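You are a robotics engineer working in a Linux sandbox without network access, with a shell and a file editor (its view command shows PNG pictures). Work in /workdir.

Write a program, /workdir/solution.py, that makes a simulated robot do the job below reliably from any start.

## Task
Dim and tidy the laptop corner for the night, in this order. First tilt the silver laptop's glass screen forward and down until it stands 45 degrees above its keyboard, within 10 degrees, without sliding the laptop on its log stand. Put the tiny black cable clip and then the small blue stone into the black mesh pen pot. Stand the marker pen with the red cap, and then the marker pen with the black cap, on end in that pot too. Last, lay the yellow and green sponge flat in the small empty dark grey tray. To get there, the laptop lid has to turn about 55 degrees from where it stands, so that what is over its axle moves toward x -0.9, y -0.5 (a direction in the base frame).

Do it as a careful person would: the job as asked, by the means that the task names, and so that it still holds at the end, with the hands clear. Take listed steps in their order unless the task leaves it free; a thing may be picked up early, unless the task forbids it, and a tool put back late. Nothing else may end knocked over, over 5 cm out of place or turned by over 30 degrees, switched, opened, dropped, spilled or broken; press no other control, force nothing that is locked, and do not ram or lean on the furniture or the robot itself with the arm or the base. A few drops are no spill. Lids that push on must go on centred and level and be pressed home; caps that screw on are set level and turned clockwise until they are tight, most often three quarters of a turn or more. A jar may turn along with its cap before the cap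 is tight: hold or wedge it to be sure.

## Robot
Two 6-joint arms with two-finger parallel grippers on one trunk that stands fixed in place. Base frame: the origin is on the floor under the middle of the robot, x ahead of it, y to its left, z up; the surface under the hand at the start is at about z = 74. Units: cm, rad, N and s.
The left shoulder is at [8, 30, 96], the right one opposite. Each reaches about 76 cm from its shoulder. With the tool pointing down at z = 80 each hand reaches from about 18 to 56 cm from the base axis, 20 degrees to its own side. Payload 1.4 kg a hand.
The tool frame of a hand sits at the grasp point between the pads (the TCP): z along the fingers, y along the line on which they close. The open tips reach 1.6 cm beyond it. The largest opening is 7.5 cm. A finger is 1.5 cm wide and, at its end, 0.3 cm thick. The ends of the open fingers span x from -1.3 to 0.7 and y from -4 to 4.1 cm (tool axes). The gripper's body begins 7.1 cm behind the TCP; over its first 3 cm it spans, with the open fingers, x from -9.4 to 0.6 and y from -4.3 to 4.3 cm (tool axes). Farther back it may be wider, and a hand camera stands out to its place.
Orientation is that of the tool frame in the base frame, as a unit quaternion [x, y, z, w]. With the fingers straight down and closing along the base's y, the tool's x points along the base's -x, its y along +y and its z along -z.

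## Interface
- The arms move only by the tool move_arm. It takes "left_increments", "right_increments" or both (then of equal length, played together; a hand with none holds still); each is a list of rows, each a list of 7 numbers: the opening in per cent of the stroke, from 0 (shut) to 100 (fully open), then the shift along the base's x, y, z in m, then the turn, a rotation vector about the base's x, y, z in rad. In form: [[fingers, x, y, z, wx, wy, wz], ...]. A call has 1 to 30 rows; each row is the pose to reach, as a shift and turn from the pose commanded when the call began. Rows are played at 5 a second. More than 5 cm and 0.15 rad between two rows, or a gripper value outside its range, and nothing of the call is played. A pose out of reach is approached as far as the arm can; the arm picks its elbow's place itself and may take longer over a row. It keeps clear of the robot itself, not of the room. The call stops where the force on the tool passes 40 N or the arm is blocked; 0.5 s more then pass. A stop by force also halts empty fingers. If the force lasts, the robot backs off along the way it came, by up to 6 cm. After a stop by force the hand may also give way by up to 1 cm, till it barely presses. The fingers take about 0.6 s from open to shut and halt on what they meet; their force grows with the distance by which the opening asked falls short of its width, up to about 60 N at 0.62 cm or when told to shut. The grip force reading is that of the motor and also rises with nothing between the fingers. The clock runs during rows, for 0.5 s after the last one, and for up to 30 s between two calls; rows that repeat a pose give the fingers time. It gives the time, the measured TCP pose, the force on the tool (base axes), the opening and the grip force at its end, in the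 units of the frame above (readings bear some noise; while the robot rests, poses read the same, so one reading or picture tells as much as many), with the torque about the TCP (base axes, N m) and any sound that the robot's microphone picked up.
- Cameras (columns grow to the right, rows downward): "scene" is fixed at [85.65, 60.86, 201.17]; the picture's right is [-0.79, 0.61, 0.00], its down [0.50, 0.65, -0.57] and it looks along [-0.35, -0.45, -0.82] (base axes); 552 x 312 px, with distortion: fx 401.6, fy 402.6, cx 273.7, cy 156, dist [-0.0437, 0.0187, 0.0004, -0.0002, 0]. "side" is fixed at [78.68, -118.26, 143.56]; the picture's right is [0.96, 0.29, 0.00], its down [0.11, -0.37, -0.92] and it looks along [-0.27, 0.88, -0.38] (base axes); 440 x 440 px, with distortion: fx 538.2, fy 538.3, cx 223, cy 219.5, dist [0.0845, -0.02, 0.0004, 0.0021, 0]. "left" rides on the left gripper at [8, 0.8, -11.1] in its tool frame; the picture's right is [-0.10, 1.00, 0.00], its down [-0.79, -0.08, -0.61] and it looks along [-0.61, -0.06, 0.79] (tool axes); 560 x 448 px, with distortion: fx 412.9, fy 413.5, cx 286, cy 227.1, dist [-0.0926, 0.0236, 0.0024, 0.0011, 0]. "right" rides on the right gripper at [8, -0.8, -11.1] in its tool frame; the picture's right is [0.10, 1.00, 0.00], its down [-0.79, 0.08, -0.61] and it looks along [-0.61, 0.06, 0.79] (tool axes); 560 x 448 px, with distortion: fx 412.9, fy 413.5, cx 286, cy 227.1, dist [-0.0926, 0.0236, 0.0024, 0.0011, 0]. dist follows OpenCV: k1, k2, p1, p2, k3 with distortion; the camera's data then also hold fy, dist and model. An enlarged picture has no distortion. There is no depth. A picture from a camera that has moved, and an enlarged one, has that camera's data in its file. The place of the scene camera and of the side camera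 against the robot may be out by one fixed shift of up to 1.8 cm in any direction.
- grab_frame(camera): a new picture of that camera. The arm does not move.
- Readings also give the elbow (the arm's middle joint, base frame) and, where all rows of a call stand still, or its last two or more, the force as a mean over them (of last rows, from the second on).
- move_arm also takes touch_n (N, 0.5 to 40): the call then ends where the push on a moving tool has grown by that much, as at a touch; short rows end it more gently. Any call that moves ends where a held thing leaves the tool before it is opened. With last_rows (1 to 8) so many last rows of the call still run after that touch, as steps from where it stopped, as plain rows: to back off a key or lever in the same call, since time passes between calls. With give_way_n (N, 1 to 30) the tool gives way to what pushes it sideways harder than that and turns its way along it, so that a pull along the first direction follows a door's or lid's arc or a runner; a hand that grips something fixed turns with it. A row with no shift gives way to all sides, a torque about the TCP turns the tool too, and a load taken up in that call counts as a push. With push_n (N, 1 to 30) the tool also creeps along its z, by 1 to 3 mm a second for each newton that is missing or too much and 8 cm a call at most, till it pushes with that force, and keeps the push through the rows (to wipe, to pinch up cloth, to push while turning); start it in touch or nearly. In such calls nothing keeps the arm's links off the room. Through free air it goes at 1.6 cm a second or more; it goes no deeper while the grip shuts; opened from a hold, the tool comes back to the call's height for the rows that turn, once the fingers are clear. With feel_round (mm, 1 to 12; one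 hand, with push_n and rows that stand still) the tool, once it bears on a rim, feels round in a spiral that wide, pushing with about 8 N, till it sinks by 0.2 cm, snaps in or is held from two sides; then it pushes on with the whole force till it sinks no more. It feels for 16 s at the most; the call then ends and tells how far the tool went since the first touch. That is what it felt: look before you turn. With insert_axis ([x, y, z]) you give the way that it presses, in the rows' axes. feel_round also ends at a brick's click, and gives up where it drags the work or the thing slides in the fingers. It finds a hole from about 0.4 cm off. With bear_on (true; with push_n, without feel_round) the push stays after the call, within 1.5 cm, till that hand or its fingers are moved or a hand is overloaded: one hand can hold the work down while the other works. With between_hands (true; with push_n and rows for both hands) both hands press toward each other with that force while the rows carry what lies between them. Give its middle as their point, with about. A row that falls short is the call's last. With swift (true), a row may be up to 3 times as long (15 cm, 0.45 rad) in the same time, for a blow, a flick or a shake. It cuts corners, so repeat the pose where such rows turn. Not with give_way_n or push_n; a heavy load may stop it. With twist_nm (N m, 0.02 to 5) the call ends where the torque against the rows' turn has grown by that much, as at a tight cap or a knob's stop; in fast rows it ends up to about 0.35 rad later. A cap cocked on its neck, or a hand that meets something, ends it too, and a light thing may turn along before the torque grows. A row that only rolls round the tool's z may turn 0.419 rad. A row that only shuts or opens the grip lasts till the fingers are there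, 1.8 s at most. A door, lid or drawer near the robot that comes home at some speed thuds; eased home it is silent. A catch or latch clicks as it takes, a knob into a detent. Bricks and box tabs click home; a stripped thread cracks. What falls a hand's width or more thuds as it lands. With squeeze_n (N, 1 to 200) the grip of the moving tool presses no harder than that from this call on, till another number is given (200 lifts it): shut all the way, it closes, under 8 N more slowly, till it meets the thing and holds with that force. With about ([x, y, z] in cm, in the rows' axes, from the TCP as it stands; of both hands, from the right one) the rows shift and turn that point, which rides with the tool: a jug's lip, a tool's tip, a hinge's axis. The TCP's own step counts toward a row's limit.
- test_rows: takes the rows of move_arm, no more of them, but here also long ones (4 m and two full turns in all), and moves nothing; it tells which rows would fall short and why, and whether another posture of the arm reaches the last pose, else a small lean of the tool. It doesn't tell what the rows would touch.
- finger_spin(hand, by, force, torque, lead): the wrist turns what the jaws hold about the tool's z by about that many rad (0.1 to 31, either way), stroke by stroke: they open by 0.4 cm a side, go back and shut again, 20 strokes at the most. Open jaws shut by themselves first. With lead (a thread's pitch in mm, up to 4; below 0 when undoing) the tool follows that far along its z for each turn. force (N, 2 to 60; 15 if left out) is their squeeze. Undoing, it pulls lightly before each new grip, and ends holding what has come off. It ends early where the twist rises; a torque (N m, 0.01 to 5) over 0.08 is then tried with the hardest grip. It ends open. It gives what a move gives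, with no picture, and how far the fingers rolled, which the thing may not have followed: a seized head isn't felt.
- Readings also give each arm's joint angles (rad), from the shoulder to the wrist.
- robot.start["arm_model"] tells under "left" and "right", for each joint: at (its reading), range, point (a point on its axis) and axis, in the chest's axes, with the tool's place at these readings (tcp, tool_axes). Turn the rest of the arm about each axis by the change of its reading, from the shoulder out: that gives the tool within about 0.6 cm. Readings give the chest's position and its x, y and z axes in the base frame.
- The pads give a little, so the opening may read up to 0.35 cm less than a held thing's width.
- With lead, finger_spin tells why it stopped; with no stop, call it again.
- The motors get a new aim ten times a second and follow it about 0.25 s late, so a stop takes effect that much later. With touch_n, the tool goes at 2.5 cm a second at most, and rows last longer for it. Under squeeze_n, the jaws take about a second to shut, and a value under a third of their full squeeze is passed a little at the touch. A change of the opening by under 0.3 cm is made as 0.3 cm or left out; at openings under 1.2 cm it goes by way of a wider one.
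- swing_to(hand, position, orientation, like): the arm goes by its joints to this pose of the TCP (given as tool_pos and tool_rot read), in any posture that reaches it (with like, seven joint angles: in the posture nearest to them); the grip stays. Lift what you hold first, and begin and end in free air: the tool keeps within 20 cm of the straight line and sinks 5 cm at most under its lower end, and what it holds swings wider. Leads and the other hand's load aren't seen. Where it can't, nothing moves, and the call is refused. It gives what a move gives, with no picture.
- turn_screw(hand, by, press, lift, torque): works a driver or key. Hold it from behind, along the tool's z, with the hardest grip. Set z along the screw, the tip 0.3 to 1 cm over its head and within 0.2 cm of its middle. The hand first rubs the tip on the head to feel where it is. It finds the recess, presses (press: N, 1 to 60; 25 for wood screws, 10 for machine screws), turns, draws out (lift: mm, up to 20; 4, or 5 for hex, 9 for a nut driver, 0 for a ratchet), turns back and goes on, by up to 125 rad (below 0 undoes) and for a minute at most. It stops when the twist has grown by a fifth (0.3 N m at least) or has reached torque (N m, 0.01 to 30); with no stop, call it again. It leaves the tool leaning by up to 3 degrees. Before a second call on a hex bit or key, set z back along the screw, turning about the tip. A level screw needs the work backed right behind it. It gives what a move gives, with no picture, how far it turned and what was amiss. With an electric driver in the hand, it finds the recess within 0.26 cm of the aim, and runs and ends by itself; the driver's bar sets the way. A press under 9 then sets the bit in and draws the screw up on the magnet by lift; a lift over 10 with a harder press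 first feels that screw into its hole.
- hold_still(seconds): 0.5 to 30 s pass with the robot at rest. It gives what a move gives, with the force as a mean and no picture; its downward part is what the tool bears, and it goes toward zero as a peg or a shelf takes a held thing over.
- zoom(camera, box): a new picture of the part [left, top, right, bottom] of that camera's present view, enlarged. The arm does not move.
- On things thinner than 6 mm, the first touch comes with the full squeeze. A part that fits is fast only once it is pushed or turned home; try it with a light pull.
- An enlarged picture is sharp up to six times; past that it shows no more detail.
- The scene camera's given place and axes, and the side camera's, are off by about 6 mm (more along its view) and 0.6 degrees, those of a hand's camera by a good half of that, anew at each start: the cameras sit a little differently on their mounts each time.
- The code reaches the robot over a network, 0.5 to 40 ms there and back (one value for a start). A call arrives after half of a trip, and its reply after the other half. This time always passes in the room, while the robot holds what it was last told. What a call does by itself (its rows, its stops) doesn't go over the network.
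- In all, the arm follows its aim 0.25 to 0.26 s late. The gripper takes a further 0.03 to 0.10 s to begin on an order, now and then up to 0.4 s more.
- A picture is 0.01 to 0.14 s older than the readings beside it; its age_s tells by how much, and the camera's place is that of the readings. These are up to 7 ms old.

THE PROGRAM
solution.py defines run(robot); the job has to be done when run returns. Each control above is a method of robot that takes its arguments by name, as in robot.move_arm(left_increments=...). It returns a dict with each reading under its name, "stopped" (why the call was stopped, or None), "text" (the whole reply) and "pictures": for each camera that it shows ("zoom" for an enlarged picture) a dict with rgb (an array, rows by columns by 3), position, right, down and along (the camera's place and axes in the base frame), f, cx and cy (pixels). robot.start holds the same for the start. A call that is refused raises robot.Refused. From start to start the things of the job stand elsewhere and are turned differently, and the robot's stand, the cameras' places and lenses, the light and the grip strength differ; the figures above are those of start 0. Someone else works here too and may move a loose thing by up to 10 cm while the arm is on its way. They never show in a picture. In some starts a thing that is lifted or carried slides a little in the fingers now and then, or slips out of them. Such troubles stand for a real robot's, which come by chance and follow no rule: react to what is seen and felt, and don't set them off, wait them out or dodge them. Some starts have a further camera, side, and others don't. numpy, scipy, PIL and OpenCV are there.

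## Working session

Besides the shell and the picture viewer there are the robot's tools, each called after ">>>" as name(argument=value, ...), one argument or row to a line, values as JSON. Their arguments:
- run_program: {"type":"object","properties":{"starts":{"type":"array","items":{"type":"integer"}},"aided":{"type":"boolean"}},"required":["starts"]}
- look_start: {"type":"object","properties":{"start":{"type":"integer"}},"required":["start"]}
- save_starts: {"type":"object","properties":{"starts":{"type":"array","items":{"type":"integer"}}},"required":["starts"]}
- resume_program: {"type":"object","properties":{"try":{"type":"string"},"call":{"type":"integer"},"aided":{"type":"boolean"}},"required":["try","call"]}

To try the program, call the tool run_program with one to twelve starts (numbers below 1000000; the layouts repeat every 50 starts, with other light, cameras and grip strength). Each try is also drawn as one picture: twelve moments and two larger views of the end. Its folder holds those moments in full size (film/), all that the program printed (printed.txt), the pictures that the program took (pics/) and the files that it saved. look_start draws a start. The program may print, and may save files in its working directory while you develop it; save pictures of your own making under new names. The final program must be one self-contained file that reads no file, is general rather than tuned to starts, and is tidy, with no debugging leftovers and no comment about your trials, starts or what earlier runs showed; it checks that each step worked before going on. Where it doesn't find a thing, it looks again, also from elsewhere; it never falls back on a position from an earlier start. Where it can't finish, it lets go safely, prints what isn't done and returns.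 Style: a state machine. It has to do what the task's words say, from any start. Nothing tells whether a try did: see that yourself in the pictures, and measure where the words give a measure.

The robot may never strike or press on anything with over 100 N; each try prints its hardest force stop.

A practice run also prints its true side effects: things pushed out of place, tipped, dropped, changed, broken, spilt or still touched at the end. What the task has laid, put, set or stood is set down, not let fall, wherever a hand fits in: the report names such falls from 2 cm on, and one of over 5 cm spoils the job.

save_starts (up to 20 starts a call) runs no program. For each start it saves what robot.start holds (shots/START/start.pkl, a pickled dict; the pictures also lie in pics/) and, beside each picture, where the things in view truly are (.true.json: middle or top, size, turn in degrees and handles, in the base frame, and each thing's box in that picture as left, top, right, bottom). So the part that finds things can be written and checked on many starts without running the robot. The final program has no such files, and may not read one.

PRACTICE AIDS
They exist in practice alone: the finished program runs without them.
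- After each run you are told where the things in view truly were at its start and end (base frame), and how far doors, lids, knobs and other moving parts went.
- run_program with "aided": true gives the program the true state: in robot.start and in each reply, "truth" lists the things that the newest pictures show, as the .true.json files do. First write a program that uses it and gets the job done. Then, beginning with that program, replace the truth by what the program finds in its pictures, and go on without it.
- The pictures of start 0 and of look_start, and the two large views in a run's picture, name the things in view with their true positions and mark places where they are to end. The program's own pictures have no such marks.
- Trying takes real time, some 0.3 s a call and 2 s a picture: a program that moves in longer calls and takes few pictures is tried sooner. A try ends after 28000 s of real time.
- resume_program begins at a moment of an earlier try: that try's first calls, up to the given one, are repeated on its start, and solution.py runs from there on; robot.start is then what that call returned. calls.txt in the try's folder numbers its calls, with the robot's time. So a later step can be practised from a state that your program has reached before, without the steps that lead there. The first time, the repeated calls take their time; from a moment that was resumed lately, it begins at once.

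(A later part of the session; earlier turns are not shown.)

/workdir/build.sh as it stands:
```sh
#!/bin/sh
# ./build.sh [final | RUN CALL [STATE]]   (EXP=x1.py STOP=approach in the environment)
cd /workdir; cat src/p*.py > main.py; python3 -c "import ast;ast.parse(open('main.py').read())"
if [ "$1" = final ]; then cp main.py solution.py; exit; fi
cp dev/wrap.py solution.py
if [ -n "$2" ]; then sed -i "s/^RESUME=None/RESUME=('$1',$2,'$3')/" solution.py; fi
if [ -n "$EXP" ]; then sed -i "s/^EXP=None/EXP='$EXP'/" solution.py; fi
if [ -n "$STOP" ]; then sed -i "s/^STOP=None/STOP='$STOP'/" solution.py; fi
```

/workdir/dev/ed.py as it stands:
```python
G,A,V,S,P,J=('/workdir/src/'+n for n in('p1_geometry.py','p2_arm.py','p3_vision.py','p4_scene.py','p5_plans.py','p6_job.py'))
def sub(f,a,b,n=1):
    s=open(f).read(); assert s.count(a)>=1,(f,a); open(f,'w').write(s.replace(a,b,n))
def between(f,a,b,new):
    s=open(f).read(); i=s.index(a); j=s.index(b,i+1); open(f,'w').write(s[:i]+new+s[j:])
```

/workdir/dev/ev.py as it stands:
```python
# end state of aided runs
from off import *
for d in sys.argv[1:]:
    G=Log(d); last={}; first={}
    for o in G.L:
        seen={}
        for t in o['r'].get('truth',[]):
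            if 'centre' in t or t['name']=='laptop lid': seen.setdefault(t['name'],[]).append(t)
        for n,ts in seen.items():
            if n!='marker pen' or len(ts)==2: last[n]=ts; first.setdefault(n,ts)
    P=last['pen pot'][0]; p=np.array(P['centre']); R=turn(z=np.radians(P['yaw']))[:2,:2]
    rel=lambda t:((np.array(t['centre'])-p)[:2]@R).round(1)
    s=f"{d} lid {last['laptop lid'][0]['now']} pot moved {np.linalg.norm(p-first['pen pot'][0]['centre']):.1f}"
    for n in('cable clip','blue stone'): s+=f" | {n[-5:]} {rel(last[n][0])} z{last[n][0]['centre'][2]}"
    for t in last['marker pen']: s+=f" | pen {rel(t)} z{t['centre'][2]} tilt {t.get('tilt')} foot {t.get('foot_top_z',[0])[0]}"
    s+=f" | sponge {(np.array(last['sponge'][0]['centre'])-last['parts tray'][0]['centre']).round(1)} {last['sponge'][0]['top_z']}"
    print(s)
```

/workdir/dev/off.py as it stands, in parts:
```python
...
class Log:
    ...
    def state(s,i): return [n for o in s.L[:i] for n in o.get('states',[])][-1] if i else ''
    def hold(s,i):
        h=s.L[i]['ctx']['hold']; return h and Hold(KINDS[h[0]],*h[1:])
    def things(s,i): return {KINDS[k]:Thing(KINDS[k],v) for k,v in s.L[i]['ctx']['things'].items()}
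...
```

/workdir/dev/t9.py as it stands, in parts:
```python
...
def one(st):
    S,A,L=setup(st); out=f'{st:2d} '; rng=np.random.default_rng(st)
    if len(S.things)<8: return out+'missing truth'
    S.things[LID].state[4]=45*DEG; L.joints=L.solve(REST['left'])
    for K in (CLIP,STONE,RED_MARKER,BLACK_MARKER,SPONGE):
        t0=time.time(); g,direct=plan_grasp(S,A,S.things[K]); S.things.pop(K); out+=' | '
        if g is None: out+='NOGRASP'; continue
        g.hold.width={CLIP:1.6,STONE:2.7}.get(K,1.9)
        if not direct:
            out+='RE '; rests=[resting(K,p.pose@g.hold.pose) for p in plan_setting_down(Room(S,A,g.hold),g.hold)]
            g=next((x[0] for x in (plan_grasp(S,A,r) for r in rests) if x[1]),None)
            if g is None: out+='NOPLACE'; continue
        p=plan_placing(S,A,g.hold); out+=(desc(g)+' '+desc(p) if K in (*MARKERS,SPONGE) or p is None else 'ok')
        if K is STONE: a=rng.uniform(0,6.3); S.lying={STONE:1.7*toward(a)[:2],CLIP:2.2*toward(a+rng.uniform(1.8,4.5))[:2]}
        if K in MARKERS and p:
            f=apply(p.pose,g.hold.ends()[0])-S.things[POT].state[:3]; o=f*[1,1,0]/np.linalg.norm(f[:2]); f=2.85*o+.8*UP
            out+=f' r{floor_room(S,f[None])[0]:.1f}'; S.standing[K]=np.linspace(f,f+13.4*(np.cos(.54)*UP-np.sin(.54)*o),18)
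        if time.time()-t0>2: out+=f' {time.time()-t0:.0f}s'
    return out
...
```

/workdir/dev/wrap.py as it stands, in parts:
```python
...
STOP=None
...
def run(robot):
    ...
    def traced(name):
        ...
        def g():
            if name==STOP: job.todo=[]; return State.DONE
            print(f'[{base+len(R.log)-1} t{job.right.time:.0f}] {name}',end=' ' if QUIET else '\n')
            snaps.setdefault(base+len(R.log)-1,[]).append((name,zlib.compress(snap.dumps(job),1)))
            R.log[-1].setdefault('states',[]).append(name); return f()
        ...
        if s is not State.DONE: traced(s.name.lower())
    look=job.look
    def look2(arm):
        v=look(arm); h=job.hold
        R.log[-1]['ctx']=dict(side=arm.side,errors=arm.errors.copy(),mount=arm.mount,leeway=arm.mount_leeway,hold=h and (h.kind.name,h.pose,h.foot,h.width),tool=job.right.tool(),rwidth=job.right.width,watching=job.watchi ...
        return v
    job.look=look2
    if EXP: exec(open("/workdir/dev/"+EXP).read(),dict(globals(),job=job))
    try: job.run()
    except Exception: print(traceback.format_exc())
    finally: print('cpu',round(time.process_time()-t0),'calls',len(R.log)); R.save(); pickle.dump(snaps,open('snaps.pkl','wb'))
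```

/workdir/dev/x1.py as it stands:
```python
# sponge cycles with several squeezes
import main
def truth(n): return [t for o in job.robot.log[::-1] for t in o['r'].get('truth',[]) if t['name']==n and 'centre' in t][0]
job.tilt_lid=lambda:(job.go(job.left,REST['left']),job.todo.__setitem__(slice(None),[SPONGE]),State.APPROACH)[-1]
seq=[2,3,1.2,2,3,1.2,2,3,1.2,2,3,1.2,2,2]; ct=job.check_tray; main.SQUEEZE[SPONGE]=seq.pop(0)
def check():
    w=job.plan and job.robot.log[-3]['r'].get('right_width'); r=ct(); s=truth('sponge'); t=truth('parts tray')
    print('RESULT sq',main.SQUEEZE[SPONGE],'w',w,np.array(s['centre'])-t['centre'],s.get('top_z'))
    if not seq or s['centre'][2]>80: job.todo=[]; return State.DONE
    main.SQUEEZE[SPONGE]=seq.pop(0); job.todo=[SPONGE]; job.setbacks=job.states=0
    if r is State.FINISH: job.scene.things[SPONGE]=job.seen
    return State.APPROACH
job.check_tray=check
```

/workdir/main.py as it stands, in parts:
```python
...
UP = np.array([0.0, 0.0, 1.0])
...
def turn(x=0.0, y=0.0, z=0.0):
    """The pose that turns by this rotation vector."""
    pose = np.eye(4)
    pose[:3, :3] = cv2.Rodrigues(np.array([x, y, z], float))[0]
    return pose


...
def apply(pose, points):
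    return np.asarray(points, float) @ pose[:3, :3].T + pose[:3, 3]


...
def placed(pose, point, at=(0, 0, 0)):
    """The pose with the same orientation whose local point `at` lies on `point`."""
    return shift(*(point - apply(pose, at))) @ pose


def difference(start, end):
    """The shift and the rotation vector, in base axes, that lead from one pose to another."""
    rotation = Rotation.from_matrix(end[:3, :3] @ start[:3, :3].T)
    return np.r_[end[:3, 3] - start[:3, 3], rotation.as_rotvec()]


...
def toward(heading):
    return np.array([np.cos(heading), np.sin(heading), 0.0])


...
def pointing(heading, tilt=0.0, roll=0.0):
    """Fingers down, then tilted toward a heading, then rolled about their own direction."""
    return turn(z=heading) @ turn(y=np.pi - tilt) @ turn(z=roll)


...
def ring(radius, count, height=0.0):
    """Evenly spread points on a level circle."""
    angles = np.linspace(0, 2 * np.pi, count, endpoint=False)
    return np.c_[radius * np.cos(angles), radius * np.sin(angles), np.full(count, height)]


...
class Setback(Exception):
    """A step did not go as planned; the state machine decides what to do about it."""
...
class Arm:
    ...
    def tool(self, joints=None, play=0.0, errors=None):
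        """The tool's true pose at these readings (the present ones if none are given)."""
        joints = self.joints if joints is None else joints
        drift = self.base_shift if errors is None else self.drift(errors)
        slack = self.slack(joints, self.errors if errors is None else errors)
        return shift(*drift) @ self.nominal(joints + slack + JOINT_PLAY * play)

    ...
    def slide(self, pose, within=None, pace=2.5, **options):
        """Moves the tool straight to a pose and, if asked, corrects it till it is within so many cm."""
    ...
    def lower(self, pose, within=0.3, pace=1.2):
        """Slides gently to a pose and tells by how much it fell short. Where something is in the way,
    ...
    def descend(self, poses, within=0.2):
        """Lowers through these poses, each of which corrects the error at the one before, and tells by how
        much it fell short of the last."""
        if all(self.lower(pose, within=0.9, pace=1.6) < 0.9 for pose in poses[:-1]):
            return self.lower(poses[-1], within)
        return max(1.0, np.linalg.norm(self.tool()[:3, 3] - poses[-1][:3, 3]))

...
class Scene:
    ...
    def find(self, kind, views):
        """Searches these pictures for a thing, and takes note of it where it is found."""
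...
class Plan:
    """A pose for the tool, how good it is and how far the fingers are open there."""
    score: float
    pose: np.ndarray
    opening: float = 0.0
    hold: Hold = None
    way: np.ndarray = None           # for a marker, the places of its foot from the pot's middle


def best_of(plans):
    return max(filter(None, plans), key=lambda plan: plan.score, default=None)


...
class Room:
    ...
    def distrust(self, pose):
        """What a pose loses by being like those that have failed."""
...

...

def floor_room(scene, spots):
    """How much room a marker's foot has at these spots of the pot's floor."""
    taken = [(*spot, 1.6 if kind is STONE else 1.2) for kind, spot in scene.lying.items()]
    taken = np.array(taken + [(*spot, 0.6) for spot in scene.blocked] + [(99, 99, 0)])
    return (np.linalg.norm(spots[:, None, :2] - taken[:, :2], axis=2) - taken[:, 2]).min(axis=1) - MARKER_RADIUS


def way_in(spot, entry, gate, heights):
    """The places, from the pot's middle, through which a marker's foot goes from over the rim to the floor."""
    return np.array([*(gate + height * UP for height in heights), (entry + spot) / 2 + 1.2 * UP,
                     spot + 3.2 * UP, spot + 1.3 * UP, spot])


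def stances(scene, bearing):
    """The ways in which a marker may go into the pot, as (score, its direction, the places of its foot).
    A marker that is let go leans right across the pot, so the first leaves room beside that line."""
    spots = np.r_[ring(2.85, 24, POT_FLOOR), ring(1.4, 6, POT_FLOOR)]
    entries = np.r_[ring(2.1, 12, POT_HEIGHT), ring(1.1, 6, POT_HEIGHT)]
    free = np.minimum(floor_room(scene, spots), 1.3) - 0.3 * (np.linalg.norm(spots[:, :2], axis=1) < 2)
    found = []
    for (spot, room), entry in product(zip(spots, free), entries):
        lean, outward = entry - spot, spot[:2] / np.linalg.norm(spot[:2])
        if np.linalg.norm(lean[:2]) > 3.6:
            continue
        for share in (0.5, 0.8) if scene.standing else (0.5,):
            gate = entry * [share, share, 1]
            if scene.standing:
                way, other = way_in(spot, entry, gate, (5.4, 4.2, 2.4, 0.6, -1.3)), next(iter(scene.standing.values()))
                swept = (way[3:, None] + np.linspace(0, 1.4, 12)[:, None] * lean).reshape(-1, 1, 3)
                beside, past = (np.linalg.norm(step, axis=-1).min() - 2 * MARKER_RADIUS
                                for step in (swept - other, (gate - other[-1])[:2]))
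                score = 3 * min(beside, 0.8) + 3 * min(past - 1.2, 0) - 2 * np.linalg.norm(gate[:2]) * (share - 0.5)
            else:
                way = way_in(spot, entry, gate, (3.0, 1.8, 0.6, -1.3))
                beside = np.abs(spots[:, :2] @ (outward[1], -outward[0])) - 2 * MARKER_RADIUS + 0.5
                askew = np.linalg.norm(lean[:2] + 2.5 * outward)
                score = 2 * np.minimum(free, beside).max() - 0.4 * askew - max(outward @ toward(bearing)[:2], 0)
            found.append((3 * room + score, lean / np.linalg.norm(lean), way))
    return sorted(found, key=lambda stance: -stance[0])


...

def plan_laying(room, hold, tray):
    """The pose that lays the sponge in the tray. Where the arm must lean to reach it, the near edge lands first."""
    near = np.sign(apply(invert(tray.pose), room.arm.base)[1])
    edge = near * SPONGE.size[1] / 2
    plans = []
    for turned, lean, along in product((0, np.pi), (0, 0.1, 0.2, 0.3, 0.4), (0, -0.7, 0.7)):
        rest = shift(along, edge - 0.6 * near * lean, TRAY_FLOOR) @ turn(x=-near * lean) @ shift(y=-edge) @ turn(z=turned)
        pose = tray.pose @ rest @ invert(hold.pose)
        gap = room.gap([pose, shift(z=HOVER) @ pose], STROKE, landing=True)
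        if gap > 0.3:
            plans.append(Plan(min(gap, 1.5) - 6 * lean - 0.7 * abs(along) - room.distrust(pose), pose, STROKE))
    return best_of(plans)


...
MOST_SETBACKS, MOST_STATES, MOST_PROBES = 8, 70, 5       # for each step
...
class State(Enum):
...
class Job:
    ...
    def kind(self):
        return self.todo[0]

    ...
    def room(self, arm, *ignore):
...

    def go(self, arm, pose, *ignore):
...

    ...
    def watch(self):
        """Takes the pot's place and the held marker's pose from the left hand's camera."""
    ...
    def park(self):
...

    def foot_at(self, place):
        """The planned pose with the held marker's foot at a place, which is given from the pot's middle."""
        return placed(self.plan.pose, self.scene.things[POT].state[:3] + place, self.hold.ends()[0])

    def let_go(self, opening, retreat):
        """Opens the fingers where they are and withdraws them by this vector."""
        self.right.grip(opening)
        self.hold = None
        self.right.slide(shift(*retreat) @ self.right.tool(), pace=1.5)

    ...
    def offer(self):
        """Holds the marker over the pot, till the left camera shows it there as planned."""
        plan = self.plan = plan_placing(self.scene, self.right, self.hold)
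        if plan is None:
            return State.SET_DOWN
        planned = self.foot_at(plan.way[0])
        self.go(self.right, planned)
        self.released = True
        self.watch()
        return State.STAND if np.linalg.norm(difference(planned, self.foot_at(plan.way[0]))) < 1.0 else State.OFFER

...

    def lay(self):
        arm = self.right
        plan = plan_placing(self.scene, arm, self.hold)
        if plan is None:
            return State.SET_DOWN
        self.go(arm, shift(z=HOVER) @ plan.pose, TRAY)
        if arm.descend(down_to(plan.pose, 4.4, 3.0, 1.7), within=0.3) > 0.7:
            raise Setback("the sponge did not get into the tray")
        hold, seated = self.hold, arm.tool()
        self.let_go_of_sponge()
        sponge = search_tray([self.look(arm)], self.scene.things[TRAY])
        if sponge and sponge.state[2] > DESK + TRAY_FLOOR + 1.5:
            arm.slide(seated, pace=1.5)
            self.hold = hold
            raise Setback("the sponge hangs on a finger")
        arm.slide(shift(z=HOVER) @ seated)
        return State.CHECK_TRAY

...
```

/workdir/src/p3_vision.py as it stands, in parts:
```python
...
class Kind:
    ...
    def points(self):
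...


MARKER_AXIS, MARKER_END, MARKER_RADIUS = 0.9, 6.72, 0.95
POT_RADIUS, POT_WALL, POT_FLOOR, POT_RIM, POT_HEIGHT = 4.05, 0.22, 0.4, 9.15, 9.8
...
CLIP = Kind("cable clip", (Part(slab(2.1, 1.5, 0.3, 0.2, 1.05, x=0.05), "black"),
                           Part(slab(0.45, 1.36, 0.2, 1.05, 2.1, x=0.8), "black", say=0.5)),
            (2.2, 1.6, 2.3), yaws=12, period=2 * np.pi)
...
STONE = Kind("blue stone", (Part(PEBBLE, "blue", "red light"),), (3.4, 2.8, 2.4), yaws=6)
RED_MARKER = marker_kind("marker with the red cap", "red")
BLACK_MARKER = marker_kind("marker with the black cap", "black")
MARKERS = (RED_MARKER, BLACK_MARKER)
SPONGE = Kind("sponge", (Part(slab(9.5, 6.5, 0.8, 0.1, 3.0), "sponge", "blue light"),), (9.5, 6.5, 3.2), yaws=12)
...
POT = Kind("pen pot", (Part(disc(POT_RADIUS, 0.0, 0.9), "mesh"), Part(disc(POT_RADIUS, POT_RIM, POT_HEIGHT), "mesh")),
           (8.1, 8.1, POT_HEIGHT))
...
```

```bash
cd /workdir/dev; python3 ev.py 024_start15 024_start16 024_start18 024_start19 024_start20 024_start23; python3 - <<'E'
from off import *
G=Log('024_start19')
seen=set()
for o in G.L[::-1]:
    for t in o['r'].get('truth',[]):
        k=(t['name'],tuple(t))
        if k not in seen and t['name'] in('marker pen','pen pot','sponge','parts tray','blue stone'): seen.add(k); print(t)
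E
cat off.py; ls ../runs/024_start19
```

```text
024_start15 lid 41.1 pot moved 0.6 |  clip [-0.5 -1.9] z75.1 | stone [-0.8  1.2] z75.8 | pen [-0.4  0.2] z80.6 tilt 79 foot 74.2 | pen [-0.5 -1.5] z80.8 tilt 82 foot 74.2 | sponge [-0.1 -0.2  1.2] 77.6
024_start16 lid 47.1 pot moved 0.4 |  clip [1.3 1.1] z75.5 | stone [-1.5 -0.5] z75.8 | pen [-0.   0.8] z80.5 tilt 61 foot 74.1 | pen [ 0.4 -2.5] z81.1 tilt 90 foot 74.4 | sponge [-0.5 -0.2  1.2] 77.6
024_start18 lid 45.8 pot moved 0.2 |  clip [ 2.  -0.5] z75.5 | stone [-0.6  1.2] z75.6 | pen [-0.2  0.7] z80.5 tilt 68 foot 74.0 | pen [ 1.3 -0.6] z80.8 tilt 82 foot 74.2 | sponge [-0.5  0.   1.2] 77.6
024_start19 lid 43.7 pot moved 0.3 |  clip [-0.9  1.6] z75.1 | stone [ 1.9 -0.4] z75.6 | pen [0.2 0.5] z80.5 tilt 59 foot 74.2 | pen [-1.8  0.8] z81.0 tilt 70 foot 74.2 | sponge [-0.1 -0.6  1.2] 77.6
024_start20 lid 43.1 pot moved 0.4 |  clip [ 1.5 -1.5] z75.1 | stone [-1.4 -0.2] z75.6 | pen [-0.2 -0.6] z80.6 tilt 85 foot 74.2 | pen [-1.4  0.8] z80.9 tilt 92 foot 74.3 | sponge [-0.1  0.1  1.2] 77.6
024_start23 lid 45.1 pot moved 1.0 |  clip [-2.  -0.9] z75.2 | stone [-0.2  0.8] z75.6 | pen [-0.3  0.7] z80.5 tilt 73 foot 74.0 | pen [-1.6 -0.1] z80.6 tilt 99 foot 74.1 | sponge [-0.3  0.6  1.2] 77.6
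{'name': 'pen pot', 'centre': [61.9, -2.3, 78.9], 'size': [8.0, 8.0, 9.8], 'yaw': -90.0, 'tilt': 0, 'foot_top_z': [74.0, 83.8]}
{'name': 'blue stone', 'centre': [61.5, -4.2, 75.6], 'size': [3.4, 2.8, 2.4], 'yaw': 69.0, 'tilt': 0, 'foot_top_z': [74.4, 76.8]}
{'name': 'marker pen', 'centre': [62.4, -2.5, 80.5], 'size': [13.5, 2.0, 1.8], 'yaw': -3.0, 'tilt': 59, 'foot_top_z': [74.2, 86.8]}
{'name': 'pen pot', 'top': [61.9, -2.3, 74.4], 'size': [5.5, 5.5], 'yaw': -90.0}
{'name': 'sponge', 'centre': [62.0, -20.0, 76.0], 'corners': [[65.1, -15.6, 76.1], [59.1, -15.5, 74.7], [58.8, -24.4, 74.7], [64.8, -24.6, 74.7]], 'top_z': 77.6}
{'name': 'parts tray', 'top': [62.1, -19.4, 74.3], 'size': [12.0, 7.6], 'yaw': 90.0}
{'name': 'parts tray', 'centre': [62.1, -19.4, 74.8], 'size': [13.0, 8.5, 1.6], 'yaw': 90.0, 'tilt': 0, 'foot_top_z': [74.0, 75.6]}
import sys,pickle,time,json; sys.path[:0]=['/workdir','/workdir/dev']
from main import *
import main
from e2 import things
np.set_printoptions(precision=2,suppress=True,linewidth=170)
class R: pass
NAMES={CLIP:'cable clip',STONE:'blue stone',RED_MARKER:'marker pen',BLACK_MARKER:'marker pen',SPONGE:'sponge',TRAY:'parts tray',POT:'pen pot'}
def true_things(truth):
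    T=things(truth); o={}
    for K in DESK_KINDS:
        tt=[t for t in T if t[0]==NAMES[K]]
        if tt: t=tt[-1] if K is BLACK_MARKER else tt[0]; o[K]=Thing(K,(*t[1],DESK,t[2],0))
    for t in truth:
        if t['name']=='laptop lid': o[LID]=Thing(LID,(*t['pivot'],np.radians(210),np.radians(t['now'])))
    return o
def load(d):
    L=pickle.load(open(f'/workdir/runs/{d}/log.pkl','rb')); rb=R(); rb.start=L[0]['r']; return L,{s:Arm(rb,s) for s in('right','left')}
def views(L,arms):
    for o in L[1:]:
        if o['name']=='move_arm':
            for a in arms.values(): a.read(o['r'])
        if o['name']=='grab_frame' and o['args']['camera'] in arms:
            s=o['args']['camera']; yield View(arms[s],o['r']['pictures'][s])
def draw(v,ths,label=''):
    im=np.clip(v.rgb[:,:,::-1]*1.3,0,255).astype(np.uint8); im[v.hidden>0]//=2
    for t in ths:
        for p in [x.points for x in t.kind.parts]: cv2.polylines(im,[(hull(v.project(apply(t.pose,p)))*16).astype(np.int32)],True,(0,255,255),1,cv2.LINE_AA,4)
    cv2.putText(im,label,(5,440),0,.8,(0,255,255)); return im
def sheet(ims,n=4,f=.75,name='a'):
    ims=[cv2.resize(i,None,fx=f,fy=f,interpolation=cv2.INTER_AREA) for i in ims]; ims+=[ims[0]*0]*(-len(ims)%n)
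    cv2.imwrite(f'/workdir/view/{name}.png',np.vstack([np.hstack(ims[i:i+n]) for i in range(0,len(ims),n)]))
def crop(v,t,half,size=280,reach=4,gain=1.6):
    u=v.project(t.state[:3]+[0,0,t.kind.size[2]/2]); h=half*413/np.linalg.norm(t.state[:3]-v.camera[:3,3]); k=size/2/h
    M=np.array([[k,0,size/2-k*u[0]],[0,k,size/2-k*u[1]]]); im=np.clip(v.rgb[:,:,::-1]*gain,0,255).astype(np.uint8); im[v.hidden>0]//=2
    im=cv2.warpAffine(im,M,(size,size),flags=cv2.INTER_CUBIC); f=lambda p:p@M[:,:2].T+M[:,2]
    for p in [x.points for x in t.kind.parts]: cv2.polylines(im,[(hull(f(v.project(apply(t.pose,p))))*16).astype(np.int32)],True,(0,255,255),1,cv2.LINE_AA,4)
    for p in f(v.outline(t,reach).pixels): cv2.circle(im,tuple(p.round().astype(int).tolist()),2,(0,0,255),-1)
    c=v.colours(t); cv2.putText(im,f'{match(t,[v]):.2f} c{c.mean() if len(c) else 0:.2f}',(3,14),0,.5,(255,0,255)); return im
def calibrated(d,n=8):
    """views calibrated on the true things"""
    L,arms=load(d); T=true_things(L[0]['r']['truth']); S=Scene(list(arms.values())); g=views(L,arms); V=[next(g) for _ in range(n)]
    S.survey(V)
    for t in T.values(): t.leeway=np.array([.05,.05,.03,.01,1e-3])
    for it in range(3):
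        for v in V:
            v.outlines={}; v.reset()
            for K in DESK_KINDS:
                s=refine(T[K].copy(),[v],(10,6,4),NEARBY)
                if match(s,[v])>.45: v.outlines[T[K]]=v.outline(s,3)
        S.adjust()
    return S,T,V

def shot_truth(st):
    import glob
    best=[]
    for f in sorted(glob.glob(f'/workdir/shots/{st}/pics/*.true.json')):
        for t in json.load(open(f))['things']:
            key=(t['name'],str(t.get('centre',t.get('top'))))
            if key not in [k for k,_ in best]: best.append((key,t))
    sc=json.load(open(f'/workdir/shots/{st}/pics/000_scene.true.json'))['things']
    keys=[(t['name'],str(t.get('centre',t.get('top')))) for t in sc]
    return sc+[t for k,t in best if k not in keys]
KINDS={k.name:k for k in (*DESK_KINDS,LID)}
class Log:
    def __init__(s,d):
        s.L=pickle.load(open(f'/workdir/runs/{d}/log.pkl','rb')); s.rb=R(); s.rb.start=s.L[0]['r']
        if 'origin' in s.L[0]: s.rb.start=pickle.load(open(f'/workdir/runs/{d}/start.pkl','rb')); s.base=s.L[0]['origin'][1]
    def frames(s): return [i for i,o in enumerate(s.L) if 'ctx' in o]
    def state(s,i): return [n for o in s.L[:i] for n in o.get('states',[])][-1] if i else ''
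    def hold(s,i):
        h=s.L[i]['ctx']['hold']; return h and Hold(KINDS[h[0]],*h[1:])
    def things(s,i): return {KINDS[k]:Thing(KINDS[k],v) for k,v in s.L[i]['ctx']['things'].items()}
    def truth(s,i): return s.L[i]['r'].get('truth',[])
    def view(s,i,load=True):
        c=s.L[i]['ctx']; a=Arm(s.rb,c['side']); a.mount,a.mount_leeway=c['mount'],c['leeway']; a.calibrate(c['errors'])
        a.read([o for o in s.L[:i] if 'right_width' in o['r']][-1]['r']); h=s.hold(i)
        return View(a,s.L[i]['r']['pictures'][c['side']],h.parts() if h and load and c['side']=='right' else ())
def raw(v,label='',gain=1.3,gamma=1):
    im=np.clip(255*(v.rgb[:,:,::-1]/255)**gamma*gain,0,255).astype(np.uint8); cv2.putText(im,label,(5,440),0,.8,(0,255,255)); return im
calls.txt
film
film.png
log.pkl
pics
printed.txt
snaps.pkl
solution.py
start.pkl
```

View /workdir/runs/024_start19/film.png

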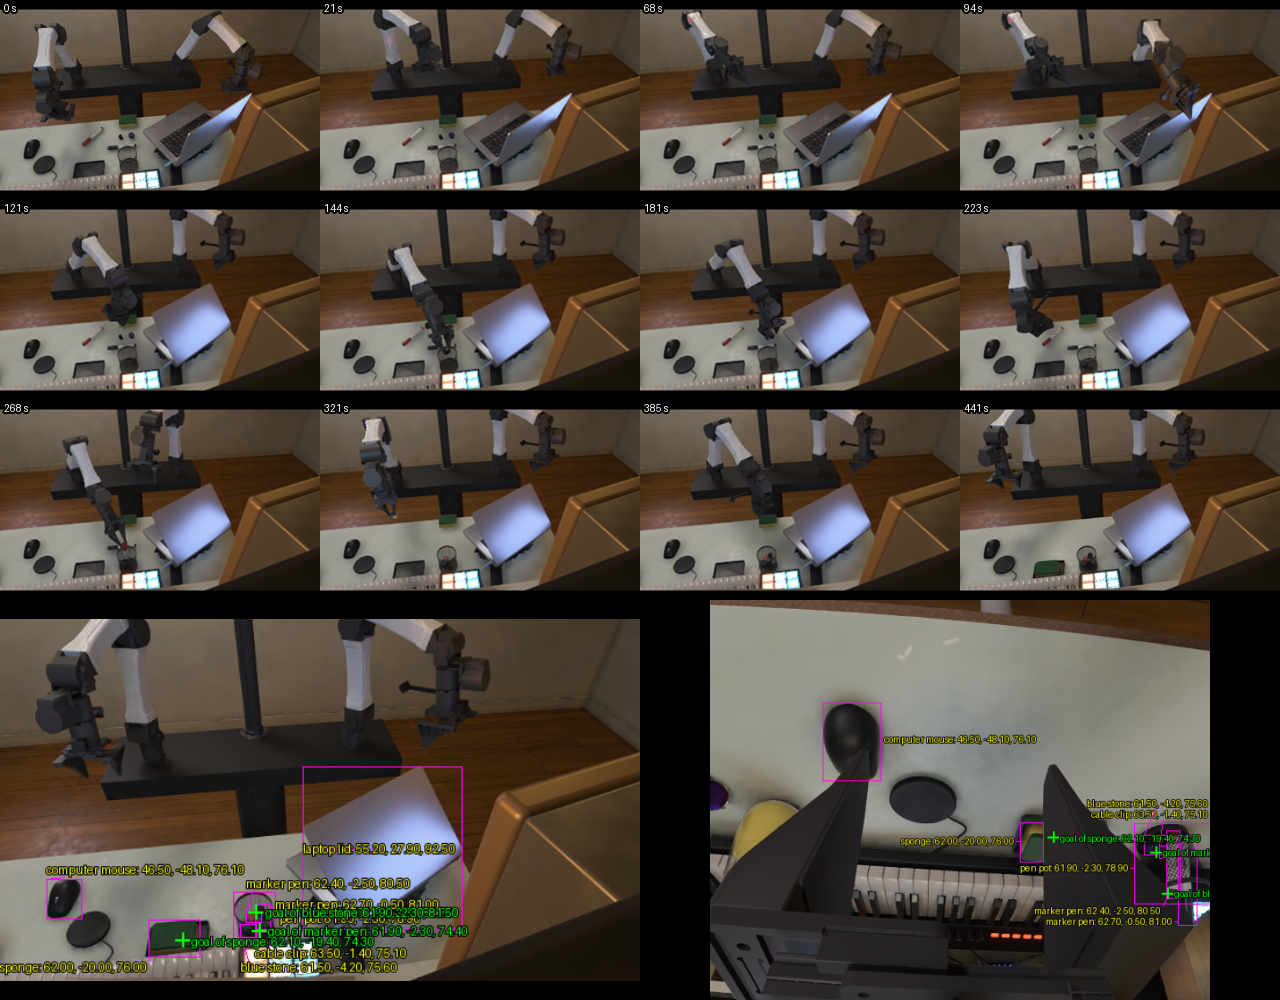

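```bash
cd /workdir; cp -r src dev/src_v1
cat > /tmp/e.py <<'E'
from ed import *
sub(P,"""    way: np.ndarray = None           # for a marker, the places of its foot from the pot's middle
""","""    heading: float = 0.0             # for a marker, the way in which the hand faces ...
    way: list = None                 # ... and its foot's places, from the pot's middle, with its directions there
""")
between(P,"def floor_room(","def plan_laying(",'''def floor_room(scene, spots):
    """How much room a marker's foot has at these spots of the pot's floor."""
    taken = [(*spot, 1.6 if kind is STONE else 1.2) for kind, spot in scene.lying.items()]
    taken += [(*points[0, :2], MARKER_RADIUS + 0.3) for points in scene.standing.values()]
    taken = np.array(taken + [(*spot, 0.6) for spot in scene.blocked] + [(99, 99, 0)])
    return (np.linalg.norm(spots[:, None, :2] - taken[:, :2], axis=2) - taken[:, 2]).min(axis=1) - MARKER_RADIUS


def landings(scene, bearing):
    """Spots by the pot's wall at which a marker's foot may come down, with their scores. The first
    marker leaves a good spot to the second, where it is not in the hand's way."""
    spots = ring(2.8, 24, POT_FLOOR)
    scores = 3 * np.minimum(floor_room(scene, spots), 1.2) + 2 * np.minimum(floor_room(scene, spots / 2), 0)
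    if scene.standing:
        return zip(spots, scores)
    apart = spots[:, None] - spots
    second = scores + 2 * np.minimum(np.linalg.norm(apart, axis=2) - 4.5, 0) + np.minimum(apart @ toward(bearing), 0)
    return zip(spots, scores + second.max(axis=1) - second.max())


def beside_marker(scene, way):
    """The least gap, up to what is enough, between a marker on its way and one that stands in the pot."""
    swept = np.array([foot + np.linspace(0, 1.4, 12)[:, None] * lean for foot, lean in way]).reshape(-1, 1, 3)
    gaps = [np.linalg.norm(swept - other, axis=-1).min() - 2 * MARKER_RADIUS for other in scene.standing.values()]
    return min(gaps + [1.0])


def ways_in(scene, spot):
    """The ways, with their scores, on which a marker's foot goes from over the rim to a spot of the floor."""
    heights = (5.4, 4.2, 2.4, 0.6, -1.3) if scene.standing else (3.0, 1.8, 0.6, -1.3)
    for entry, share in product(np.r_[ring(2.1, 12, POT_HEIGHT), ring(1.1, 6, POT_HEIGHT)], (0.5, 0.8)):
        gate, lean = entry * [share, share, 1], entry - spot
        places = [gate + height * UP for height in heights] + [(entry + spot) / 2 + 1.2 * UP]
        way = [(place, lean) for place in places + [spot + height * UP for height in (3.2, 1.3, 0)]]
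        past = min([np.linalg.norm((gate - other[-1])[:2]) - 3.1 for other in scene.standing.values()] + [0])
        if np.linalg.norm(lean[:2]) < 3.6:
            cost = 2 * np.linalg.norm(gate[:2]) * (share - 0.5) + 0.4 * np.linalg.norm((entry - 0.4 * spot)[:2])
            yield 3 * (beside_marker(scene, way[3:]) + past) - cost, way


def ways_up(scene, spot):
    """The ways, with their scores, on which a marker's foot slides inward from a spot and its head goes to the
    rim. The nearer that part of the rim is, the more upright the marker stays when it is let go."""
    foot = spot * [0.5, 0.5, 1]
    for turned in (0, -0.7, 0.7, -1.4, 1.4, np.pi):
        lean = apply(turn(z=turned), spot * [0.9, 0.9, 0]) + POT_HEIGHT * UP - foot
        way = [(foot + 0.5 * UP, lean), (foot, lean)]
        yield 3 * beside_marker(scene, way) - 1.2 * np.linalg.norm(lean[:2]), way


def standing_pose(hold, heading, foot, lean):
    """The pose that holds a marker with its foot at a place and its head in a direction from there."""
    ends = hold.ends()
    axis = (ends[1] - ends[0]) / (2 * MARKER_END)
    pose = pointing(heading, np.arctan2(-axis[0], -axis[2]))
    return placed(turn(*np.cross(pose[:3, :3] @ axis, lean / np.linalg.norm(lean))) @ pose, foot, ends[0])


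def plan_standing(scene, room, hold):
    """The way on which a marker goes to a free spot of the pot's floor and is set upright there."""
    middle, opening = room.pot.state[:3], hold.width + 1.6
    bearing = room.bearing(middle)

    def first_clear(ways, heading, steps):
        for score, way in ways:
            poses = (standing_pose(hold, heading, middle + way[step][0], way[step][1]) for step in steps)
            gap = room.gap(poses, opening, landing=True)
            if gap > 0.25:
                return score + 2 * min(gap, 1.0), way
        return -np.inf, None

    options = []
    for spot, score in landings(scene, bearing):
        inward, upward = (sorted(ways(scene, spot), key=lambda way: -way[0])[:8] for ways in (ways_in, ways_up))
        options += [(score - 0.5 * abs(turned), inward, upward, bearing + turned) for turned in (0, -0.35, 0.35, -0.7, 0.7)]
    best = None
    for score, inward, upward, heading in sorted(options, key=lambda o: -(o[0] + o[1][0][0] + o[2][0][0]))[:60]:
        if best and best.score > score + inward[0][0] + upward[0][0] + 3.2:
            break
        up_score, way_up = first_clear(upward, heading, (-1,))
        in_score, way_in = first_clear(inward if way_up else (), heading, (-1, 0, -5, -3))
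        if way_in:
            pose = standing_pose(hold, heading, middle + way_in[-1][0], way_in[-1][1])
            score += in_score + up_score - room.distrust(pose)
            best = best_of((best, Plan(score, pose, opening, heading=heading, way=way_in + way_up)))
    return best


''')
between(J,"    def foot_at(","    def let_go(",'''    def way_in(self):
        """The poses that take the held marker along the planned way."""
        middle = self.scene.things[POT].state[:3]
        return [standing_pose(self.hold, self.plan.heading, middle + foot, lean) for foot, lean in self.plan.way]

''')
between(J,"        planned = self.foot_at(plan.way[0])","    def lay(self)",'''        planned = self.way_in()[0]
        self.go(self.right, planned)
        self.released = True
        self.watch()
        return State.STAND if np.linalg.norm(difference(planned, self.way_in()[0])) < 1.2 else State.OFFER

    def stand(self):
        arm, scene, plan = self.right, self.scene, self.plan
        *way, inward, upright = self.way_in()
        arm.slide(way[1])
        arm.descend(way[2:], within=0.9)
        short = (arm.tool() - way[-1])[2, 3]
        print("short", round(short, 2), "spot", plan.way[-3][0], "lean", plan.way[-1][1], "score", round(plan.score, 1))
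        if short > 3.2 or short > 1.0 and len(scene.blocked) < MOST_PROBES:
            arm.slide(way[0], pace=2.0)
            if short > 3.2:
                scene.failures.append(plan.pose)
                raise Setback(f"the {self.kind.name} did not get into the pot")
            scene.blocked.append(plan.way[-3][0][:2])
            return State.OFFER
        arm.slide(inward, within=0.4, pace=0.8)
        arm.lower(upright, within=0.4)
        self.feet[self.kind] = self.hold.foot
        ends = apply(arm.tool(), self.hold.ends())
        print("ends", (ends - scene.things[POT].state[:3]).ravel())
        scene.standing[self.kind] = np.linspace(*ends, 18) - scene.things[POT].state[:3]
        scene.blocked.clear()
        self.let_go(plan.opening, (ends[1] - ends[0]) * 0.45)
        self.park()
        return State.CHECK_POT

''')
sub('/workdir/dev/t9.py',"""f=apply(p.pose,g.hold.ends()[0])-S.things[POT].state[:3]; o=f*[1,1,0]/np.linalg.norm(f[:2]); f=2.85*o+.8*UP
            out+=f' r{floor_room(S,f[None])[0]:.1f}'; S.standing[K]=np.linspace(f,f+13.4*(np.cos(.54)*UP-np.sin(.54)*o),18)""",
"""f,l=p.way[-1]; l=l*[1.3,1.3,1]; l=l/np.linalg.norm(l)
            out+=f' r{floor_room(S,p.way[-3][0][None])[0]:.1f} L{np.degrees(np.arccos(l[2])):.0f}'; S.standing[K]=np.linspace(f,f+13.4*l,18)""")
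sub('/workdir/dev/t9.py',"for K in (CLIP,STONE,RED_MARKER,BLACK_MARKER,SPONGE):","""S.things.pop(CLIP); S.things.pop(STONE); a=rng.uniform(-2,2); S.lying={STONE:1.6*toward(a)[:2],CLIP:2.0*toward(a+rng.uniform(1.8,4.5))[:2]}
    for K in MARKERS:""")
E
PYTHONPATH=dev python3 /tmp/e.py; ./build.sh; cd dev; time python3 t9.py 2>&1 | tail -45
```

```text
 0  | 10.0/t0.14 8.4/t1.39 r0.2 L9 4s | 13.2/t0.14 11.3/t1.41 r1.3 L9 3s
 1  | 9.5/t0.42 7.6/t1.19 r1.0 L9 5s | 6.7/t0.42 5.2/t1.19 r-0.1 L9 4s
 2  | 8.0/t0.14 8.5/t1.51 r0.5 L9 4s | 6.3/t0.28 6.1/t1.59 r0.8 L20 2s
 3  | 10.3/t0.14 8.0/t1.47 r0.3 L9 4s | 5.1/t0.28 5.2/t1.59 r0.9 L20
 4  | 11.3/t0.46 10.8/t1.32 r0.9 L9 3s | 11.0/t0.28 10.0/t1.11 r0.8 L9 3s
 5  | 8.2/t0.00 6.6/t1.62 r0.2 L9 3s | 11.8/t0.42 11.8/t0.97 r1.4 L9 3s
 6  | 10.2/t0.14 8.8/t1.47 r0.3 L9 4s | 13.1/t0.14 11.0/t1.47 r1.2 L9 3s
 7  | 9.1/t0.14 6.9/t1.32 r1.0 L9 3s | 5.2/t0.14 5.9/t1.52 r-0.2 L9 3s
 8  | 8.3/t0.14 7.6/t1.54 r1.2 L9 4s | 7.3/t0.28 5.2/t1.19 r-0.4 L9
 9  | 10.9/t0.28 8.6/t1.36 r1.2 L9 2s | RE 10.3/t0.28 8.2/t1.17 r0.4 L9 5s
10  | 8.9/t0.00 7.5/t1.54 r1.3 L9 3s | RE 7.3/t0.14 5.4/t1.57 r0.3 L13 6s
11  | 10.8/t0.24 10.0/t1.51 r0.9 L9 5s | 11.0/t0.14 10.0/t1.28 r0.8 L9 3s
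12  | 9.0/t0.28 7.6/t1.47 r1.0 L9 4s | RE 8.2/t0.14 6.1/t1.29 r-0.1 L9 6s
13  | 9.5/t0.28 7.2/t1.47 r0.1 L9 3s | 13.1/t0.28 11.6/t1.11 r1.4 L9 2s
14  | 11.7/t0.14 9.6/t1.54 r1.0 L9 3s | 9.4/t0.34 9.0/t1.15 r0.7 L9 3s
15  | 9.5/t0.42 7.6/t1.32 r0.2 L9 3s | 13.9/t0.28 11.8/t1.16 r1.3 L9 3s
16  | 11.9/t0.14 9.7/t1.41 r0.5 L9 2s | 9.8/t0.14 10.3/t1.43 r1.0 L9 4s
17  | 9.0/t0.00 6.7/t1.52 r1.4 L13 3s | 8.4/t0.14 6.7/t1.28 r0.2 L9 2s
18  | 11.3/t0.42 8.8/t1.22 r1.2 L9 | 6.3/t0.20 7.3/t1.43 r0.5 L13 2s
19  | 9.6/t0.28 7.3/t1.33 r1.1 L9 3s | 7.0/t0.28 4.9/t1.16 r-0.3 L9
20  | 10.5/t0.00 9.0/t1.63 r0.8 L9 4s | RE 12.1/t0.42 10.2/t0.95 r0.9 L9 4s
21  | 11.8/t0.28 9.7/t1.45 r0.6 L9 3s | 11.2/t0.46 11.1/t0.99 r1.0 L9
22  | 10.0/t0.28 7.9/t1.47 r0.3 L9 2s | RE 13.5/t0.42 11.7/t0.95 r1.3 L9 3s
23  | 8.2/t0.00 8.8/t1.61 r0.6 L9 2s | 10.9/t0.14 10.4/t1.36 r1.1 L9
24  | 8.3/t0.00 7.8/t1.64 r0.6 L9 5s | 13.1/t0.28 11.0/t1.09 r1.1 L9 2s
25  | 10.5/t0.14 8.2/t1.50 r1.0 L9 2s | 7.9/t0.28 6.4/t1.10 r0.6 L9 2s
26  | 10.2/t0.14 8.2/t1.51 r0.3 L9 3s | 13.2/t0.14 11.7/t1.30 r1.3 L9 3s
27  | 10.2/t0.14 8.9/t1.39 r1.2 L9 2s | 3.9/t0.28 4.4/t1.59 r0.4 L20
28  | 7.5/t0.28 6.9/t1.16 r1.0 L9 4s | 2.8/t0.28 0.4/t1.60 r0.1 L20 3s
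29  | 13.3/t0.28 11.1/t1.46 r0.9 L9 3s | 11.6/t0.28 9.8/t1.22 r0.7 L9
30  | 11.7/t0.14 9.3/t1.56 r0.7 L9 2s | 13.0/t0.28 10.8/t1.11 r1.0 L9
31  | 9.6/t0.14 7.4/t1.54 r1.1 L9 3s | 7.5/t0.28 5.6/t1.18 r-0.3 L9 2s
32  | RE 13.3/t0.14 11.2/t1.50 r1.1 L9 4s | 6.8/t0.14 6.8/t1.54 r0.6 L20 3s
33  | 9.8/t0.14 9.8/t1.45 r1.0 L9 3s | RE 11.5/t0.28 9.0/t1.21 r0.7 L9 3s
34  | 11.1/t0.42 9.2/t1.31 r1.2 L9 3s | 6.9/t0.14 4.7/t1.63 r0.1 L13 2s
35  | 11.8/t0.00 9.9/t1.52 r0.8 L9 4s | 10.0/t0.42 10.2/t0.98 r0.9 L9
36  | 11.1/t0.28 9.5/t1.47 r0.6 L9 3s | 13.3/t0.28 11.2/t1.12 r1.1 L9
37  | 11.2/t0.28 9.1/t1.38 r0.4 L9 3s | 11.1/t0.14 10.5/t1.27 r1.2 L13 4s
38  | 10.0/t0.00 7.7/t1.60 r0.4 L9 3s | 13.8/t0.14 11.9/t1.29 r1.2 L9 3s
39  | 8.2/t0.14 7.9/t1.62 r1.0 L13 3s | 9.3/t0.34 9.4/t1.24 r0.6 L9 4s
real	2m3.893s
user	4m1.723s
sys	0m0.335s
```

```bash
cd /workdir; cat > /tmp/e.py <<'E'
from ed import *
W='/workdir/dev/wrap.py'
sub(W,"if name==STOP:","if name==STOP or STOP=='sponge' and job.todo[:1]==[SPONGE]:")
sub(W,"    try: job.run()\n","    out=sys.stdout; sys.stdout=open('trace.txt','w')\n    try: job.run()\n")
sub(W,"finally: print('cpu'","finally: sys.stdout.close(); sys.stdout=out; print(''.join(l[l.find('Setback'):] if 'Setback' in l else l for l in open('trace.txt') if 'Setback' in l or 'Not done' in l or 'Error' in l),end=''); print('cpu'")
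E='/workdir/dev/ev.py'
sub(E,"""s+=f" | pen {rel(t)} z{t['centre'][2]} tilt {t.get('tilt')} foot {t.get('foot_top_z',[0])[0]}\"""","""s+=f" | pen {rel(t)} z{t['centre'][2]} lean {lean(t):.0f} foot {t.get('foot_top_z',[0])[0]}\"""")
sub(E,"for d in sys","""def lean(t):
    a=np.linspace(0,1.5,151); lo=np.array([min(t['foot_top_z'][0],74.4)]); z=t['centre'][2]
    if t['foot_top_z'][0]>74.6: return -abs(90-t['tilt'])
    return max(abs(90-t['tilt']),np.degrees(a[12:][np.argmin(abs(74.4+6.72*np.cos(a)+.85*np.sin(a)-z)[12:])]) if z<81.05 else 0)
for d in sys""")
sub(E,"first['pen pot'][0]['centre']):.1f}\"","first['pen pot'][0]['centre']):.1f}\"; s=s.replace('_start','_')")
sub(E,"    print(s)","    print(s.replace('  ',' ').replace('[ ','['))")
E
PYTHONPATH=dev python3 /tmp/e.py; STOP=sponge ./build.sh 024_start19 91
```

```text
(no output)
```

>>> resume_program(
  try="024_start19",
  call=91,
  aided=true,
)

```text
start 19: the program ran to its end; ended at 378 s after 53 calls; force stops 0; side effects: none; picture: runs/025_start19/film.png
truly, at the start (base frame, cm): laptop lid middle [64.0, 33.0, 95.8], turned to 100.1 degrees (shut 0.0, open 125.0); cable clip middle [45.1, -5.5, 75.1], turned -150.0 degrees; pen pot middle [62.0, -2.0, 78.9], turned -90.0 degrees; blue stone middle [44.9, -0.1, 75.2], turned -142.0 degrees; marker pen middle [42.4, -19.6, 74.9], turned -40.0 degrees; pen pot top [62.0, -2.0, 74.4], turned -90.0 degrees; marker pen middle [51.0, -5.0, 74.9], turned -90.0 degrees; sponge middle [34.7, -1.6, 75.6]; parts tray top [62.1, -19.4, 74.3], turned 90.0 degrees; laptop control key middle [44.7, 37.0, 84.2], slid to -0.0 (shut 0.0, open 0.2); laptop caps key middle [48.5, 39.2, 84.2], slid to -0.0 (shut 0.0, open 0.2); computer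 mouse middle [46.5, -48.1, 76.1], turned -92.0 degrees; computer mouse scroll wheel middle [49.2, -47.9, 76.7], turned to -0.0 degrees (shut 0.0, open 360.0); laptop shift key middle [47.1, 37.1, 84.2], slid to -0.0 (shut 0.0, open 0.2); laptop tab key middle [50.3, 40.2, 84.2], slid to -0.0 (shut 0.0, open 0.2); charging pad middle [56.2, -40.0, 74.5], turned -90.0 degrees
truly, at the end (base frame, cm): laptop lid middle [55.2, 27.9, 92.5], turned to 43.7 degrees (shut 0.0, open 125.0); cable clip middle [62.9, -0.7, 75.1], turned -137.0 degrees; pen pot middle [61.9, -2.3, 78.9], turned -91.0 degrees; blue stone middle [61.5, -4.2, 75.6], turned 69.0 degrees; marker pen middle [60.6, -0.4, 81.2], turned 91.0 degrees; pen pot top [61.9, -2.3, 74.4], turned -91.0 degrees; marker pen middle [64.2, -2.9, 81.2], turned -8.0 degrees; sponge middle [34.7, -1.6, 75.6]; parts tray top [62.1, -19.4, 74.3], turned 90.0 degrees; laptop right key middle [57.9, 14.2, 84.2], slid to -0.0 (shut 0.0, open 0.2); laptop down key middle [56.8, 16.1, 84.2], slid to -0.0 (shut 0.0, open 0.2); laptop up key middle [59.7, 15.3, 84.2], slid to -0.0 (shut 0.0, open 0.2); laptop left key middle [55.7, 18.0, 84.2], slid to -0.0 (shut 0.0, open 0.2); laptop slash key middle [58.6, 17.2, 84.2], slid to -0.0 (shut 0.0, open 0.2); laptop enter key middle [61.1, 17.3, 84.2], slid to -0.0 (shut 0.0, open 0.2); laptop right alt key middle [54.6, 19.9, 84.2], slid to -0.0 (shut 0.0, open 0.2)
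truly, parts that move: laptop lid turns from 0 (shut) to 125 (open) degrees: 100.1 at the start, 43.7 to 100.1 on the way, 43.7 at the end; laptop control key slides from 0 (shut) to 2 (open) mm: -0 at the start, -0 to -0 on the way, -0 at the end; laptop caps key slides from 0 (shut) to 2 (open) mm: -0 at the start, -0 to -0 on the way, -0 at the end; computer mouse scroll wheel turns from 0 (shut) to 360 (open) degrees: -0 at the start, -0 to -0 on the way, -0 at the end; laptop shift key slides from 0 (shut) to 2 (open) mm: -0 at the start, -0 to -0 on the way, -0 at the end; laptop tab key slides from 0 (shut) to 2 (open) mm: -0 at the start, -0 to -0 on the way, -0 at the end; laptop function key slides from 0 (shut) to 2 (open) mm: -0 at the start, -0 to -0 on the way, -0 at the end; laptop a key slides from 0 (shut) to 2 (open) mm: -0 at the start, -0 to -0 on the way, -0 at the end
cpu 21 calls 54
```

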